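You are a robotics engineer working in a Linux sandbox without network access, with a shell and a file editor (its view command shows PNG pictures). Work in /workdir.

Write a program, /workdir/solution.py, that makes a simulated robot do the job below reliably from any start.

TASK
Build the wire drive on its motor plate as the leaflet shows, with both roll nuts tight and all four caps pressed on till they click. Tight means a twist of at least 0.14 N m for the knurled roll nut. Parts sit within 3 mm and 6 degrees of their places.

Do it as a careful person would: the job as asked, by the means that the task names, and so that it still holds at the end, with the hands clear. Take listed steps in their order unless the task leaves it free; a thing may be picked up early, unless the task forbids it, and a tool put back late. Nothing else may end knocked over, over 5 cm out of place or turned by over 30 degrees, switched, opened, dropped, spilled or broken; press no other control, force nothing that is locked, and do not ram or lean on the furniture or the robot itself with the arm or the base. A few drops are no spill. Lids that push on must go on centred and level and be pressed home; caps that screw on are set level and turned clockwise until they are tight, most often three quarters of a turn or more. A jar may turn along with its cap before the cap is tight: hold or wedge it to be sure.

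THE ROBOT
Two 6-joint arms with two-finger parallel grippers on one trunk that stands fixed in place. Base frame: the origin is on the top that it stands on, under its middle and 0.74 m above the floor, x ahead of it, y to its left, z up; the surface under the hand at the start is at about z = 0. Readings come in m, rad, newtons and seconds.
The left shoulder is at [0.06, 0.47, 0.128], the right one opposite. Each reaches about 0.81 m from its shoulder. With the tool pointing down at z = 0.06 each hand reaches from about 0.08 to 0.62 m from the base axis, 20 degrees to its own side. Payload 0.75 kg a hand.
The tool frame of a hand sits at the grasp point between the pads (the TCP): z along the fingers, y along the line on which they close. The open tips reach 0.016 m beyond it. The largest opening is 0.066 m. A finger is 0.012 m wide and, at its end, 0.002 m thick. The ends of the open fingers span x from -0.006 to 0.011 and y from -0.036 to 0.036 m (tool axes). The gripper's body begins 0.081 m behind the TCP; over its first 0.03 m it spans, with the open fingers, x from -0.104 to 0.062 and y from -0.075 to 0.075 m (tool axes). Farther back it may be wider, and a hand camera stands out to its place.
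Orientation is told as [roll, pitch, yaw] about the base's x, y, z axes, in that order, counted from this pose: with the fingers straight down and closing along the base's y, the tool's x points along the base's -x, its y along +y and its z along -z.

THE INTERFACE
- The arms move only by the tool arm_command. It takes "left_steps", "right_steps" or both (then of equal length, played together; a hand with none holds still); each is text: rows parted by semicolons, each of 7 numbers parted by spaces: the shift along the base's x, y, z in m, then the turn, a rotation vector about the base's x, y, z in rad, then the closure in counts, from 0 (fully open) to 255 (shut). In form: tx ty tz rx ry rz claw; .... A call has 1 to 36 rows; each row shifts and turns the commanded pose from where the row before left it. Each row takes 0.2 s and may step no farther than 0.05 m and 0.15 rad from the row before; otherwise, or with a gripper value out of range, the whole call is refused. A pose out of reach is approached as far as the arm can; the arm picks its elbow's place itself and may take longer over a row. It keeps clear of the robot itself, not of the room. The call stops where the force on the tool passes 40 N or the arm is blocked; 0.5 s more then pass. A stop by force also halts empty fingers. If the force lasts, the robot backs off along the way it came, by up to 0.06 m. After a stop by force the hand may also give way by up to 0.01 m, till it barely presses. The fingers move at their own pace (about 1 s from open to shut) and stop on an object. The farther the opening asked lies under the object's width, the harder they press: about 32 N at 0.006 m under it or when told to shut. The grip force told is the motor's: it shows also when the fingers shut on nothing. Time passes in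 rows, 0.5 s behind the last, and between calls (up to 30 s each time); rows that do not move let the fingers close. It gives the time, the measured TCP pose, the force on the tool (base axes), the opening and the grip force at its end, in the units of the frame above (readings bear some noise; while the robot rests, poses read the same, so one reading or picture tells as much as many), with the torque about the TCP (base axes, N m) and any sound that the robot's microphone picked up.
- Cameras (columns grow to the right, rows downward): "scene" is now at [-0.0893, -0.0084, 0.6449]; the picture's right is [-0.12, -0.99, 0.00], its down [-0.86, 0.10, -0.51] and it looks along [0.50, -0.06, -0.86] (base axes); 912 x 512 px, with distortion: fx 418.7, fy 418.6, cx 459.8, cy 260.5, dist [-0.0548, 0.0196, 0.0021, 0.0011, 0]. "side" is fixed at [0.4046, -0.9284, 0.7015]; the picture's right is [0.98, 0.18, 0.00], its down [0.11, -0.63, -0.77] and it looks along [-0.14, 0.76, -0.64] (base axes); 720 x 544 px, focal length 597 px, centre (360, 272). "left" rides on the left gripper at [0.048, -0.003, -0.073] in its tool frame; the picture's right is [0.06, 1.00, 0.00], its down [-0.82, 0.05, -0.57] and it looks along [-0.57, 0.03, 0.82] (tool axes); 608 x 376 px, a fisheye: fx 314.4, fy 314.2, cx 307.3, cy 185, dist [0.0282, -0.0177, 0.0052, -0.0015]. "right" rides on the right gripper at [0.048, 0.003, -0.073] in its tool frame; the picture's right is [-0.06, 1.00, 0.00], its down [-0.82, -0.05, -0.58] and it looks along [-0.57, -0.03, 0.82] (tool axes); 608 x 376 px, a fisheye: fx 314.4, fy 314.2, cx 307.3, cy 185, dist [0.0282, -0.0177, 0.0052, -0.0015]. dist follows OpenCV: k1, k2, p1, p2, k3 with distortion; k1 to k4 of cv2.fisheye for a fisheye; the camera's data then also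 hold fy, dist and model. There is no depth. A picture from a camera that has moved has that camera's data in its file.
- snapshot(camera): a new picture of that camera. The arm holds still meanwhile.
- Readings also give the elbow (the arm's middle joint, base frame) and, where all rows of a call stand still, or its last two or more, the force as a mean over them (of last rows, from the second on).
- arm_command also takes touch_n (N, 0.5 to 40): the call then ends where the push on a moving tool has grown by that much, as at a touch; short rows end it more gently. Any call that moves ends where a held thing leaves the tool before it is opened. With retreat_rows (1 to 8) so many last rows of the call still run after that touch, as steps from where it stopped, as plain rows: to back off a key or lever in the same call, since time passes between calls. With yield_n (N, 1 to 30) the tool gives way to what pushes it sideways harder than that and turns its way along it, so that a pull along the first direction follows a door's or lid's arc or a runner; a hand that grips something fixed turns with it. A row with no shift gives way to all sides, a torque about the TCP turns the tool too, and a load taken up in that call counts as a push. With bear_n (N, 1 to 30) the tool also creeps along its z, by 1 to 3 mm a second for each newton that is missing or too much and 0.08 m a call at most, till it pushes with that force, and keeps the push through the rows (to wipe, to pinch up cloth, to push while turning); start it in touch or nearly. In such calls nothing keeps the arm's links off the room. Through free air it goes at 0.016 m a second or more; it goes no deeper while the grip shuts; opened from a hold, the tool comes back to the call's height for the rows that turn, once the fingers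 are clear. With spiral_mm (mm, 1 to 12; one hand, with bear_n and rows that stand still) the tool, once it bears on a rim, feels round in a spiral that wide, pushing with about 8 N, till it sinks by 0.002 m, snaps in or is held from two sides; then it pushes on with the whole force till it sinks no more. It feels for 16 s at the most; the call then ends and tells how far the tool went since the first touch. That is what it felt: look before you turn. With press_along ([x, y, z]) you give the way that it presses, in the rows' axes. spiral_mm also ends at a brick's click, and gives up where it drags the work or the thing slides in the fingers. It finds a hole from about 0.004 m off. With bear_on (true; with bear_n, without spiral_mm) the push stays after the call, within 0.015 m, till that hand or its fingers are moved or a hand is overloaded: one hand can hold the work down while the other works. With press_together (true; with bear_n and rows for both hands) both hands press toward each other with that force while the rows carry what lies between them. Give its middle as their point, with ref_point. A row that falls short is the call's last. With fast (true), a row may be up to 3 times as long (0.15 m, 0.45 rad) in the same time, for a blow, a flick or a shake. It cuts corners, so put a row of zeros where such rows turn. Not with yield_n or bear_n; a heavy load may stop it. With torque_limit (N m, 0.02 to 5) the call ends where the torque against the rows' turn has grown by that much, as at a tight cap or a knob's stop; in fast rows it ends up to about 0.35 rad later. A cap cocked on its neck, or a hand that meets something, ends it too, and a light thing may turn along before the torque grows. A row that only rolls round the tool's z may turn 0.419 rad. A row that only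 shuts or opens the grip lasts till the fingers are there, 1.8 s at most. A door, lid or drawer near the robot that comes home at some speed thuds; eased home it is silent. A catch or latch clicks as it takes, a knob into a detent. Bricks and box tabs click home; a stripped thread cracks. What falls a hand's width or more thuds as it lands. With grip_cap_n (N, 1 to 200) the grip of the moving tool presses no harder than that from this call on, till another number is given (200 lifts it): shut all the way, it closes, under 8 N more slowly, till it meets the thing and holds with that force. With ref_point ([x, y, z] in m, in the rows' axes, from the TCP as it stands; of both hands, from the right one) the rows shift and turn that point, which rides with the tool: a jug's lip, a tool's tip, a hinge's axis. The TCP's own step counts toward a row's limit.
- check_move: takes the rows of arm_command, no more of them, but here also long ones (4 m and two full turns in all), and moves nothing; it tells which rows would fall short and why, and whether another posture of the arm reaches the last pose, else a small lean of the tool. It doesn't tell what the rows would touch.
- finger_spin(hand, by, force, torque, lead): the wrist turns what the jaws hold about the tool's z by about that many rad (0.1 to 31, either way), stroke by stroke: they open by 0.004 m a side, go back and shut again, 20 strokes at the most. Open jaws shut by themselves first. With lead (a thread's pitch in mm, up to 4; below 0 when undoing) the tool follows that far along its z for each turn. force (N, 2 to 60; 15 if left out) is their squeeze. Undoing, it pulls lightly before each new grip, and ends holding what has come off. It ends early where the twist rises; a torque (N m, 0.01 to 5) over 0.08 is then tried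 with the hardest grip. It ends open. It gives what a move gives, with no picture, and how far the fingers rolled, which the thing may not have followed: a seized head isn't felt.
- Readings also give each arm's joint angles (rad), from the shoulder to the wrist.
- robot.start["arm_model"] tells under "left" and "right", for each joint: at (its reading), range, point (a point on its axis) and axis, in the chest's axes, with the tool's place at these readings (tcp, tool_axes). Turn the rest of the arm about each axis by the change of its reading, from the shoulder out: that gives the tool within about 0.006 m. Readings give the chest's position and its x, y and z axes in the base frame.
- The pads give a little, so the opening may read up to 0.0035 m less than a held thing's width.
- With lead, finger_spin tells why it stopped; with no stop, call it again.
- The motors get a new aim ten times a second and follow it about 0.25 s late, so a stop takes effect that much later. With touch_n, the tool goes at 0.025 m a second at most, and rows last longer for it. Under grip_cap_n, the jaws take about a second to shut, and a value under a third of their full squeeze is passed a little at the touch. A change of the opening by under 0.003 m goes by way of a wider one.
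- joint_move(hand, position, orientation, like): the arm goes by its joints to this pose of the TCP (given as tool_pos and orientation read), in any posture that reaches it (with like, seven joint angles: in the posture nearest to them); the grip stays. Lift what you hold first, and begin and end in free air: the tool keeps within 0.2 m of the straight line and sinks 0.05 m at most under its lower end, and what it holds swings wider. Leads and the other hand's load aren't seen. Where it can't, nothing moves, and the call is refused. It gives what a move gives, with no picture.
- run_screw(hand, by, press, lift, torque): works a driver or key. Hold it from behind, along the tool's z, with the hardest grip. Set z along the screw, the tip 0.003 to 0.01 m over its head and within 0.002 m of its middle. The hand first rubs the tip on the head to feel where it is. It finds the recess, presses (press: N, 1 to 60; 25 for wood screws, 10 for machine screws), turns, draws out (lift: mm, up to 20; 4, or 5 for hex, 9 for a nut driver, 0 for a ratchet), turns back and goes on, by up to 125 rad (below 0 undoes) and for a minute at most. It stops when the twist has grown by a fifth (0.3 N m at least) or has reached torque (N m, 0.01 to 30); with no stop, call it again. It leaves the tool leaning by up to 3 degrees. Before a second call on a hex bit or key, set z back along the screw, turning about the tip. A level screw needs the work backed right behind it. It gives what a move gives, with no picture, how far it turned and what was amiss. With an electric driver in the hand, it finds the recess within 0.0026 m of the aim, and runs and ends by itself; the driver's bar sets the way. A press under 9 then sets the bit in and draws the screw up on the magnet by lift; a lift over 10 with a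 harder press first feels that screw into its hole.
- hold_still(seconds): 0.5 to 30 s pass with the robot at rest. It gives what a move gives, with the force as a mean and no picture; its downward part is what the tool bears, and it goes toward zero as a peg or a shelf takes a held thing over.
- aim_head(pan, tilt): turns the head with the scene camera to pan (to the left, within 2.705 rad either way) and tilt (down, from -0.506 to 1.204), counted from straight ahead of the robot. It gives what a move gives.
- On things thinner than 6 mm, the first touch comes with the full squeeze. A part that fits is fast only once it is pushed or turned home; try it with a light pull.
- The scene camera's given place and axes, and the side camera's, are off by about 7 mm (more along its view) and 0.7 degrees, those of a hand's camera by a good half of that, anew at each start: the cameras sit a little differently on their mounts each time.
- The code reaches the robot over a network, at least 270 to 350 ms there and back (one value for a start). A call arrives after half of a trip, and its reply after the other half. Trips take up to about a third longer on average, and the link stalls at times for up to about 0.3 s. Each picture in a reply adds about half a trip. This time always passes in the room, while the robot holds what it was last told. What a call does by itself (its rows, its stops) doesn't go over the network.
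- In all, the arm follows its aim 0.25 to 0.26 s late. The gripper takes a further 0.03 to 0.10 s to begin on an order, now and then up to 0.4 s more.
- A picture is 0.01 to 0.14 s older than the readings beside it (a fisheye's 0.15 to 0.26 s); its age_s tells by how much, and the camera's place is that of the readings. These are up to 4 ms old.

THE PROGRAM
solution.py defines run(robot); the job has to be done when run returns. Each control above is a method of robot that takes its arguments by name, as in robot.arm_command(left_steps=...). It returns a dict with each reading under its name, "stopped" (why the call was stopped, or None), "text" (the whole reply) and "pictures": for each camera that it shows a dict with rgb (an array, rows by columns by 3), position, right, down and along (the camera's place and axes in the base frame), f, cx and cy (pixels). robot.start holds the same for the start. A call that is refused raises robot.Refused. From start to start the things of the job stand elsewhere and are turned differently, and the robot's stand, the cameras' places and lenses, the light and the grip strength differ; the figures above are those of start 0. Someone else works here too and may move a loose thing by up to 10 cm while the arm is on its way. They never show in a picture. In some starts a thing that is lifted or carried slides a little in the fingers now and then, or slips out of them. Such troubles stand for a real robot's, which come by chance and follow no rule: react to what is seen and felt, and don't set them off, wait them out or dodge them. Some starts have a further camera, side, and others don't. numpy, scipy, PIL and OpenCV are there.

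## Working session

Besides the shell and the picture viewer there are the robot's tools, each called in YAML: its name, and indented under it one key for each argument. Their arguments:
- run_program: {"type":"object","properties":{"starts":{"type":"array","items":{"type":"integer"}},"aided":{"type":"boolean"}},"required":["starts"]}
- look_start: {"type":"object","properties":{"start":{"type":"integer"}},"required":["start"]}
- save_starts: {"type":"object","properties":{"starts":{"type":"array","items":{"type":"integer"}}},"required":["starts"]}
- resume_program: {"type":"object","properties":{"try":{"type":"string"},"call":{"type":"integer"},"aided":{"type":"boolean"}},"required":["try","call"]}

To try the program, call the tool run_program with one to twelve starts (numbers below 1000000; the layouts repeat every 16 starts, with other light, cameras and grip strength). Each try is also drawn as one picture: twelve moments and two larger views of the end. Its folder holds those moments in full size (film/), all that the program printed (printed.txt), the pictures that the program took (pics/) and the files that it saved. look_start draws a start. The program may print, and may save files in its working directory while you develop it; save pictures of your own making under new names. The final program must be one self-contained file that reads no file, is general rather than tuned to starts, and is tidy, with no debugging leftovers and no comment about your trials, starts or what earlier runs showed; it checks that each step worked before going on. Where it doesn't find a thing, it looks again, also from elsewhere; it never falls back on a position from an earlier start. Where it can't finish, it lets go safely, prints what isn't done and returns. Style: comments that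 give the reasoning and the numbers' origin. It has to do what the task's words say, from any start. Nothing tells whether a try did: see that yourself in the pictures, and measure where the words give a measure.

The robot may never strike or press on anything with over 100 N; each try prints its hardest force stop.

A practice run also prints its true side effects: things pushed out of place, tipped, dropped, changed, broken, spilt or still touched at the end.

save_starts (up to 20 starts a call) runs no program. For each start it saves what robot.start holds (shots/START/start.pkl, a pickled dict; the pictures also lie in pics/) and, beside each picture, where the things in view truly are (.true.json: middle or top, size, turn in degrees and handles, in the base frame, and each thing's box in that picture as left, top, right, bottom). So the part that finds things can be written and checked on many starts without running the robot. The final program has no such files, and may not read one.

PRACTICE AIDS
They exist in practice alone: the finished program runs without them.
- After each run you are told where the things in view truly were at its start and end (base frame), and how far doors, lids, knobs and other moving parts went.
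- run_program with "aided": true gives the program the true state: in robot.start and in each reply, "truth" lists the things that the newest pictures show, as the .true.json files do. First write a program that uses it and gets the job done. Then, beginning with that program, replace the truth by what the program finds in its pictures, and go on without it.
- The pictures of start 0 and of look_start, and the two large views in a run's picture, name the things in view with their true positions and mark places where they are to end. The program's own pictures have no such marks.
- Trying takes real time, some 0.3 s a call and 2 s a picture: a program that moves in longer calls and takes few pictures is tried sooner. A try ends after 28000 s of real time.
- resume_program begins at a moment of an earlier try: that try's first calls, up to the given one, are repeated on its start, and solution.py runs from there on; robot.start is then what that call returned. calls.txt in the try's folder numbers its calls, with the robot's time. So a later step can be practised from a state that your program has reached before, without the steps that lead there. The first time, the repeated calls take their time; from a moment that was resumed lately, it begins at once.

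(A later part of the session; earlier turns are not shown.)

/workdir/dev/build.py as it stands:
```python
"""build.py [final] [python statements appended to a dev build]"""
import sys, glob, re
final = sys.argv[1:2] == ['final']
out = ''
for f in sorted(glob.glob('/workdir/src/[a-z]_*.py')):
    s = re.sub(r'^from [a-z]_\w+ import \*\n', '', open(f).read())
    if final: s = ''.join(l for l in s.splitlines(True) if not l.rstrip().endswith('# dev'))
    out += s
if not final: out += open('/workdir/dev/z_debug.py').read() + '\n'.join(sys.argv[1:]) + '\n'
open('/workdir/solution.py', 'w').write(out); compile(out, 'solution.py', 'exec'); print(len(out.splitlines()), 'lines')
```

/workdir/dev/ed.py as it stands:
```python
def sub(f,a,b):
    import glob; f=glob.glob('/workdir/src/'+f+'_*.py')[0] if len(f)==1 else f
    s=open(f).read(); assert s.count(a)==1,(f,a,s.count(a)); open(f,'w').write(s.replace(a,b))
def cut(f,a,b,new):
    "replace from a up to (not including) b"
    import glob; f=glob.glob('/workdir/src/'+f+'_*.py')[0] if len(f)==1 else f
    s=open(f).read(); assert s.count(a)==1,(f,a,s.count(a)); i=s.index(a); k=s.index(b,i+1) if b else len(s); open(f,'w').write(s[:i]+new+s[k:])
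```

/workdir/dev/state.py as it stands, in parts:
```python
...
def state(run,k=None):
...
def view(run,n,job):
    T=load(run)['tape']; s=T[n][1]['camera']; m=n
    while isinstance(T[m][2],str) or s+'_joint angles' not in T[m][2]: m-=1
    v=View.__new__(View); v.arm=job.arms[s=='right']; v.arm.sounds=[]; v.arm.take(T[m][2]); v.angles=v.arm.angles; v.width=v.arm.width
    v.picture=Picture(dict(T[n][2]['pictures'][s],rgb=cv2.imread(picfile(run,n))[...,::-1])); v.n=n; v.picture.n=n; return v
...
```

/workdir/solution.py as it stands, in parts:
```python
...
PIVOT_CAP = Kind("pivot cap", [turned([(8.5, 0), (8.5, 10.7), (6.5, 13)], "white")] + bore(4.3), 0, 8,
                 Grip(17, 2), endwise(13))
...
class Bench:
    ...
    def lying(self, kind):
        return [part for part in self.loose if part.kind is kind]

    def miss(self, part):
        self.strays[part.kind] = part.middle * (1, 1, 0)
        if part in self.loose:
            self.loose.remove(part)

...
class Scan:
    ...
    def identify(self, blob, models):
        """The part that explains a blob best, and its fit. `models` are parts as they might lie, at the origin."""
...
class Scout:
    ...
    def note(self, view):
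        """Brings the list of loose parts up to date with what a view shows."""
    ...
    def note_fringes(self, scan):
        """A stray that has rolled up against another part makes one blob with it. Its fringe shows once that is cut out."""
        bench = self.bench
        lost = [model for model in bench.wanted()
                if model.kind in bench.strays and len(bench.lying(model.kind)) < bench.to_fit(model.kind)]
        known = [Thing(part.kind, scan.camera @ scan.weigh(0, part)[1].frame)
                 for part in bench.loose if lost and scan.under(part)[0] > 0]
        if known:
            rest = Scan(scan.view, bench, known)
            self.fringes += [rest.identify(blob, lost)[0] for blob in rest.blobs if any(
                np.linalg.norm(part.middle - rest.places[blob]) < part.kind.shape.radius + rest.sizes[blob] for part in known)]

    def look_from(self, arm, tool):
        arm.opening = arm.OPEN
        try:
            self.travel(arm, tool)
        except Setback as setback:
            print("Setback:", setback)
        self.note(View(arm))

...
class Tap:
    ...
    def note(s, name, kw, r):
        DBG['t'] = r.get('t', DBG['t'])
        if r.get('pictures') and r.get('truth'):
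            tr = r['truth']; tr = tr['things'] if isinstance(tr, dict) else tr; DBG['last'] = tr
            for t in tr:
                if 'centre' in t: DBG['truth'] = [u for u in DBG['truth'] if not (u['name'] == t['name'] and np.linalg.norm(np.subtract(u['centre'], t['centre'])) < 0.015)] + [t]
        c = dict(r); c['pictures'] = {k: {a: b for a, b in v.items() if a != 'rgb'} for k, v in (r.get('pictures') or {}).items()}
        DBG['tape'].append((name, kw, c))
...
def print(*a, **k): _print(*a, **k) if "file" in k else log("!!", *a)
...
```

run_program:
  starts: [68,69,70,71]
  aided: true

```text
start 68: the program ran to its end; ended at 933 s after 361 calls; force stops 0; side effects: none; picture: runs/029_start68/film.png
truly, at the start (base frame, m): motor pinion middle [0.272, 0.421, 0.012], turned -21.0 degrees; inlet guide middle [0.203, 0.369, 0.015], turned -160.0 degrees; middle guide middle [0.384, -0.4, 0.015], turned -158.0 degrees; outlet guide middle [0.286, -0.516, 0.015], turned 173.0 degrees; drive gear middle [0.345, 0.216, 0.011], turned -131.0 degrees; grooved feed roll middle [0.131, 0.239, 0.006], turned 2.0 degrees; pressure arm middle [0.511, 0.246, 0.015], turned 6.0 degrees; smooth pressure roll middle [0.087, 0.054, 0.006], turned 72.0 degrees; spring tensioner middle [0.555, 0.338, 0.011], turned 164.0 degrees; drive gear middle [0.463, -0.012, 0.011], turned 153.0 degrees; grooved feed roll middle [0.189, -0.107, 0.006], turned 11.0 degrees; pressure arm middle [0.185, -0.361, 0.015], turned 111.0 degrees; smooth pressure roll middle [0.457, -0.219, 0.006], turned -19.0 degrees; spring tensioner middle [0.236, -0.235, 0.011], turned 44.0 degrees; knurled roll nut middle [0.453, 0.094, 0.008], turned -33.0 degrees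; pivot cap middle [0.337, 0.313, 0.007], turned 171.0 degrees
truly, at the end (base frame, m): motor pinion middle [0.272, 0.421, 0.012], turned -21.0 degrees; inlet guide middle [0.203, 0.369, 0.015], turned -160.0 degrees; middle guide middle [0.384, -0.4, 0.015], turned -158.0 degrees; outlet guide middle [0.286, -0.516, 0.015], turned 173.0 degrees; drive gear middle [0.288, 0.24, 0.011], turned -168.0 degrees; grooved feed roll middle [0.131, 0.239, 0.006], turned 2.0 degrees; pressure arm middle [0.511, 0.246, 0.015], turned 6.0 degrees; smooth pressure roll middle [0.087, 0.054, 0.006], turned 72.0 degrees; spring tensioner middle [0.555, 0.338, 0.011], turned 164.0 degrees; drive gear middle [0.463, -0.012, 0.011], turned 153.0 degrees; grooved feed roll middle [0.189, -0.107, 0.006], turned 11.0 degrees; pressure arm middle [0.185, -0.361, 0.015], turned 111.0 degrees; smooth pressure roll middle [0.457, -0.219, 0.006], turned -19.0 degrees; spring tensioner middle [0.236, -0.235, 0.011], turned 44.0 degrees; knurled roll nut middle [0.453, 0.094, 0.008], turned -33.0 degrees; pivot cap middle [0.382, 0.215, 0.007], turned -66.0 degrees
t=933 real=792 cpu=315

start 69: the program ran to its end; ended at 381 s after 156 calls; force stops 0; side effects: none; picture: runs/029_start69/film.png
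truly, at the start (base frame, m): motor pinion middle [0.364, 0.237, 0.012], turned 153.0 degrees; inlet guide middle [0.142, 0.192, 0.015], turned 76.0 degrees; middle guide middle [0.283, -0.455, 0.015], turned 89.0 degrees; outlet guide middle [-0.021, -0.306, 0.015], turned -48.0 degrees; drive gear middle [0.076, 0.118, 0.011], turned 173.0 degrees; grooved feed roll middle [0.215, 0.099, 0.006], turned 131.0 degrees; pressure arm middle [0.32, -0.105, 0.015], turned -93.0 degrees; smooth pressure roll middle [0.392, 0.164, 0.006], turned 137.0 degrees; spring tensioner middle [0.291, 0.327, 0.011], turned 152.0 degrees; drive gear middle [0.208, -0.392, 0.011], turned -157.0 degrees; grooved feed roll middle [-0.05, -0.202, 0.006], turned -40.0 degrees; pressure arm middle [0.319, -0.25, 0.015], turned 86.0 degrees; smooth pressure roll middle [0.435, -0.423, 0.006], turned -157.0 degrees; spring tensioner middle [0.181, -0.632, 0.011], turned -13.0 degrees; knurled roll nut middle [0.33, 0.08, 0.008], turned -11.0 degrees; pivot cap middle [0.189, 0.231, 0.007], turned -39.0 degrees
truly, at the end (base frame, m): motor pinion middle [0.364, 0.237, 0.012], turned 153.0 degrees; inlet guide middle [0.142, 0.192, 0.015], turned 76.0 degrees; middle guide middle [0.283, -0.455, 0.015], turned 89.0 degrees; outlet guide middle [-0.021, -0.306, 0.015], turned -48.0 degrees; drive gear middle [0.076, 0.118, 0.011], turned 173.0 degrees; grooved feed roll middle [0.215, 0.099, 0.006], turned 131.0 degrees; pressure arm middle [0.32, -0.105, 0.015], turned -93.0 degrees; smooth pressure roll middle [0.392, 0.164, 0.006], turned 137.0 degrees; spring tensioner middle [0.291, 0.327, 0.011], turned 152.0 degrees; drive gear middle [0.208, -0.392, 0.011], turned -157.0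 degrees; grooved feed roll middle [-0.05, -0.202, 0.006], turned -40.0 degrees; pressure arm middle [0.319, -0.25, 0.015], turned 86.0 degrees; smooth pressure roll middle [0.435, -0.423, 0.006], turned -157.0 degrees; spring tensioner middle [0.181, -0.632, 0.011], turned -13.0 degrees; knurled roll nut middle [0.398, 0.235, 0.008], turned 122.0 degrees; pivot cap middle [0.189, 0.231, 0.007], turned -39.0 degrees
t=381 real=322 cpu=106

start 70: the program ran to its end; ended at 853 s after 324 calls; force stops 0; side effects: none; picture: runs/029_start70/film.png
truly, at the start (base frame, m): motor pinion middle [0.381, 0.213, 0.012], turned 53.0 degrees; inlet guide middle [0.579, 0.295, 0.015], turned -165.0 degrees; middle guide middle [0.524, -0.428, 0.015], turned -29.0 degrees; outlet guide middle [0.21, -0.526, 0.015], turned -23.0 degrees; drive gear middle [0.399, 0.102, 0.011], turned -78.0 degrees; grooved feed roll middle [0.201, -0.008, 0.006], turned 109.0 degrees; pressure arm middle [0.078, 0.121, 0.015], turned 25.0 degrees; smooth pressure roll middle [0.275, 0.257, 0.006], turned -11.0 degrees; spring tensioner middle [0.463, 0.186, 0.011], turned 165.0 degrees; drive gear middle [0.184, -0.175, 0.011], turned 1.0 degrees; grooved feed roll middle [0.307, -0.51, 0.006], turned -136.0 degrees; pressure arm middle [0.323, -0.353, 0.015], turned 149.0 degrees; smooth pressure roll middle [0.446, -0.215, 0.006], turned -61.0 degrees; spring tensioner middle [0.427, -0.492, 0.011], turned 102.0 degrees; knurled roll nut middle [0.234, 0.161, 0.008], turned 91.0 degrees; pivot cap middle [0.471, -0.092, 0.007], turned -31.0 degrees
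truly, at the end (base frame, m): motor pinion middle [0.381, 0.213, 0.012], turned 53.0 degrees; inlet guide middle [0.579, 0.295, 0.015], turned -165.0 degrees; middle guide middle [0.524, -0.428, 0.015], turned -29.0 degrees; outlet guide middle [0.21, -0.526, 0.015], turned -23.0 degrees; drive gear middle [0.399, 0.102, 0.011], turned -78.0 degrees; grooved feed roll middle [0.201, -0.008, 0.006], turned 109.0 degrees; pressure arm middle [0.078, 0.121, 0.015], turned 25.0 degrees; smooth pressure roll middle [0.275, 0.257, 0.006], turned -11.0 degrees; spring tensioner middle [0.455, 0.3, 0.011], turned -121.0 degrees; drive gear middle [0.184, -0.175, 0.011], turned 1.0 degrees; grooved feed roll middle [0.307, -0.51, 0.006], turned -136.0 degrees; pressure arm middle [0.323, -0.353, 0.015], turned 149.0 degrees; smooth pressure roll middle [0.446, -0.215, 0.006], turned -61.0 degrees; spring tensioner middle [0.427, -0.492, 0.011], turned 102.0 degrees; knurled roll nut middle [0.234, 0.161, 0.008], turned 91.0 degrees; pivot cap middle [0.471, -0.092, 0.007], turned -31.0 degrees
t=852 real=715 cpu=266

start 71: the program ran to its end; ended at 1140 s after 384 calls; force stops 0; side effects: none; picture: runs/029_start71/film.png
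truly, at the start (base frame, m): motor pinion middle [0.424, 0.003, 0.012], turned -142.0 degrees; inlet guide middle [0.077, 0.227, 0.015], turned -156.0 degrees; middle guide middle [0.31, -0.481, 0.015], turned -132.0 degrees; outlet guide middle [0.52, -0.488, 0.015], turned -43.0 degrees; drive gear middle [0.242, 0.105, 0.011], turned 60.0 degrees; grooved feed roll middle [0.233, 0.324, 0.006], turned -163.0 degrees; pressure arm middle [0.433, 0.162, 0.015], turned -146.0 degrees; smooth pressure roll middle [0.358, 0.27, 0.006], turned 108.0 degrees; spring tensioner middle [0.402, 0.407, 0.011], turned 29.0 degrees; drive gear middle [0.143, -0.171, 0.011], turned -169.0 degrees; grooved feed roll middle [0.416, -0.096, 0.006], turned 130.0 degrees; pressure arm middle [0.221, -0.526, 0.015], turned 53.0 degrees; smooth pressure roll middle [0.257, -0.369, 0.006], turned -169.0 degrees; spring tensioner middle [0.344, -0.375, 0.011], turned 77.0 degrees; knurled roll nut middle [0.466, 0.275, 0.008], turned -143.0 degrees; pivot cap middle [0.2, 0.224, 0.007], turned 85.0 degrees
truly, at the end (base frame, m): motor pinion middle [0.424, 0.003, 0.012], turned -142.0 degrees; inlet guide middle [0.077, 0.227, 0.015], turned -156.0 degrees; middle guide middle [0.31, -0.481, 0.015], turned -132.0 degrees; outlet guide middle [0.44, -0.094, 0.015], turned 165.0 degrees; drive gear middle [0.242, 0.105, 0.011], turned 60.0 degrees; grooved feed roll middle [0.233, 0.324, 0.006], turned -163.0 degrees; pressure arm middle [0.433, 0.162, 0.015], turned -146.0 degrees; smooth pressure roll middle [0.358, 0.27, 0.006], turned 108.0 degrees; spring tensioner middle [0.402, 0.407, 0.011], turned 29.0 degrees; drive gear middle [0.143, -0.171, 0.011], turned -169.0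 degrees; grooved feed roll middle [0.338, -0.298, 0.006], turned 10.0 degrees; pressure arm middle [0.221, -0.526, 0.015], turned 53.0 degrees; smooth pressure roll middle [0.257, -0.369, 0.006], turned -169.0 degrees; spring tensioner middle [0.344, -0.375, 0.011], turned 77.0 degrees; knurled roll nut middle [0.466, 0.275, 0.008], turned -143.0 degrees; pivot cap middle [0.2, 0.224, 0.007], turned 85.0 degrees
t=1140 real=1005 cpu=444
```

```bash
cd /workdir; for s in 68 69 70 71; do echo == $s; sed -n '/PLACED/,$p' runs/029_start$s/full.txt | grep -E '!!|DROP|found|gone|ON PLATE' | cut -c1-170 | head -14; done; python3 dev/build.py final; sed -n 2022p solution.py
```

```text
== 68
[130] !! PLACED [0.38378684 0.21628925]
[327] ON PLATE pivot cap 0.23 [0.307 0.032 0.082] tilt 104 12 [([0.382, 0.215, 0.007], 0)] t=842 real=731 cpu=297
[327] !! MAKE ROOM drive gear for pivot cap 0.59
[359] found pivot cap [0.384 0.214] 0.57   []
[359] !! FOUND [(array([ 0.337, -0.331,  0.007]), np.float64(0.711737299201845)), (array([0.384, 0.214, 0.007]), np.float64(0.5741802714754459))] t=922 real=789 cpu=315
[359] !! Can't finish: dev stop
[359] !! Not fitted: motor pinion, drive gear, drive gear, feed roll, feed roll, roll nut, roll nut, outlet guide, middle guide, inlet guide, yellow pressure arm, orange 
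== 69
[132] !! PLACED [0.40537662 0.23492296]
[156] found roll nut [0.405 0.235] 0.48 cut  []
[156] !! FOUND [(array([ 0.304, -0.52 ,  0.008]), np.float64(0.7076769841931737)), (array([0.405, 0.235, 0.008]), np.float64(0.4811116434780136))] t=381 real=322 cpu=106
[156] !! Can't finish: dev stop
[156] !! Not fitted: motor pinion, drive gear, drive gear, feed roll, feed roll, roll nut, roll nut, outlet guide, middle guide, inlet guide, yellow pressure arm, orange 
== 70
[122] !! PLACED [0.48975488 0.20026499]
[288] ON PLATE roll cap 0.27 [ 0.327 -0.232  0.076] tilt 8 12 [] t=749 real=650 cpu=250
[288] !! MAKE ROOM spring tensioner for roll cap 0.72
[322] found roll cap [0.49  0.199] 0.71   []
[322] !! FOUND [(array([ 0.257, -0.44 ,  0.007]), np.float64(0.7795302873118951)), (array([0.49 , 0.199, 0.007]), np.float64(0.7133136656695469))] t=837 real=710 cpu=266
[322] !! Can't finish: dev stop
[322] !! Not fitted: motor pinion, drive gear, drive gear, feed roll, feed roll, roll nut, roll nut, outlet guide, middle guide, inlet guide, yellow pressure arm, orange 
== 71
[149] !! PLACED [ 0.44662084 -0.09696487]
[218] found pivot cap [ 0.142 -0.175] 0.35   ['drive gear 0.54']
[229] found drive gear [ 0.143 -0.172] 0.64   ['pivot cap 0.35']
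[351] ON PLATE outlet guide 0.11 [ 0.288 -0.006  0.095] tilt 21 12 [([0.439, -0.094, 0.015], 0)] t=1048 real=951 cpu=429
[351] !! MAKE ROOM feed roll for outlet guide 0.50
[382] found outlet guide [ 0.447 -0.097] 0.52   []
[382] !! FOUND [(array([ 0.439, -0.096,  0.015]), np.float64(0.5237712405984438))] t=1130 real=1002 cpu=444
[382] !! Can't finish: dev stop
[382] !! Not fitted: motor pinion, drive gear, drive gear, feed roll, feed roll, roll nut, roll nut, outlet guide, middle guide, inlet guide, yellow pressure arm, orange 
2559 lines
                np.linalg.norm(part.middle - rest.places[blob]) < part.kind.shape.radius + rest.sizes[blob] for part in known)]
```

```bash
cd /workdir/dev; python3 - <<'E'
from ed import *
cut('j','            self.fringes += [rest.identify','    def look_from(','''            for blob in rest.blobs:
                gap = min(np.linalg.norm(part.middle - rest.places[blob]) - part.kind.shape.radius for part in known)
                if gap < rest.sizes[blob]:
                    self.fringes.append(rest.identify(blob, lost)[0])

''')
E
cat > t_g7.py <<'E'
from state import *
run='028_start66'; j=state(run,6); j.fringes=[]; j.bench.miss(j.bench.lying(PIVOT_CAP)[0])
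for n in (783,792,938): j.note(view(run,n,j))
print([(p.kind.name,round(p.score,2)) for p in j.fringes])
E
python3 t_g7.py; cd ..; python3 dev/build.py final; python3 dev/lint.py; cp solution.py tmp/final_030.py; rm -rf tmp/src_030; cp -r src tmp/src_030; grep -n -i -E '(#|""").*(start|trial|earlier|debug|practice)' solution.py | head; grep -n -E 'DBG|log\(|show\(|open\(' solution.py | grep -v np.log | head -3; sed -n 1,30p solution.py
```

```text
[('pivot cap', np.float64(0.32)), ('pivot cap', np.float64(0.35)), ('pivot cap', np.float64(0.23))]
2561 lines
unused ['run']
self.? []
long []
153:    """Waist, shoulder, elbow and a spherical wrist, with lengths and limits from robot.start."""
760:# at each start. Every sighting of the fingers, the plate or a part on the table narrows that down.
import math
import re
from collections import namedtuple
from functools import cached_property

import cv2
import numpy as np
from scipy.spatial import cKDTree
from scipy.spatial.transform import Rotation

MM = 0.001
DEG = math.pi / 180
UP = np.array([0.0, 0.0, 1.0])
FINGERS_DOWN = np.diag([-1.0, 1.0, -1.0])      # the tool's axes at roll = pitch = yaw = 0


# ----------------------------------------------------------------------------------------------
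# Poses (4 x 4 matrices) and cameras
# ----------------------------------------------------------------------------------------------

def rot(vector):
    return cv2.Rodrigues(np.asarray(vector, float))[0]


def rot_x(angle):
    return rot([angle, 0, 0])


def rot_y(angle):
    return rot([0, angle, 0])
```

```bash
cd /workdir; cat dev/build.py; head -5 src/a_geometry.py
```

```text
"""build.py [final] [python statements appended to a dev build]"""
import sys, glob, re
final = sys.argv[1:2] == ['final']
out = ''
for f in sorted(glob.glob('/workdir/src/[a-z]_*.py')):
    s = re.sub(r'^from [a-z]_\w+ import \*\n', '', open(f).read())
    if final: s = ''.join(l for l in s.splitlines(True) if not l.rstrip().endswith('# dev'))
    out += s
if not final: out += open('/workdir/dev/z_debug.py').read() + '\n'.join(sys.argv[1:]) + '\n'
open('/workdir/solution.py', 'w').write(out); compile(out, 'solution.py', 'exec'); print(len(out.splitlines()), 'lines')
import math
import re
from collections import namedtuple
from functools import cached_property
```

```bash
cd /workdir/dev; python3 - <<'E'
from ed import *
sub('a','import math\nimport re\n','''"""Builds the wire drive on its motor plate, in the order of the leaflet.

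The joints' readings are several degrees off, so all fine work is done by sight: the edges of simple solid models are
fitted to the hand cameras' pictures, and every such fit also refines the calibration of the arm that took it.
Each part is pinched, lined up over its seat with part and plate in one picture, lowered with a light push, and then
looked at once more. Nuts are turned till they bear the twist asked for, and caps are pressed till they click.
A part that has been moved, has slipped or has fallen is searched for, stood up if need be, and fetched anew.
"""

import math
import re
''')
E
cd ..; python3 dev/build.py final; python3 dev/lint.py; cp solution.py tmp/final_030.py; rm -rf tmp/src_030; cp -r src tmp/src_030; python3 -c "import solution; print(solution.run)"; df -h /workdir | tail -1
```

```text
2570 lines
unused ['run']
self.? []
long []
<function run at 0x7fde195c1120>
/dev/vda        252G   19G   63G  24% /
```

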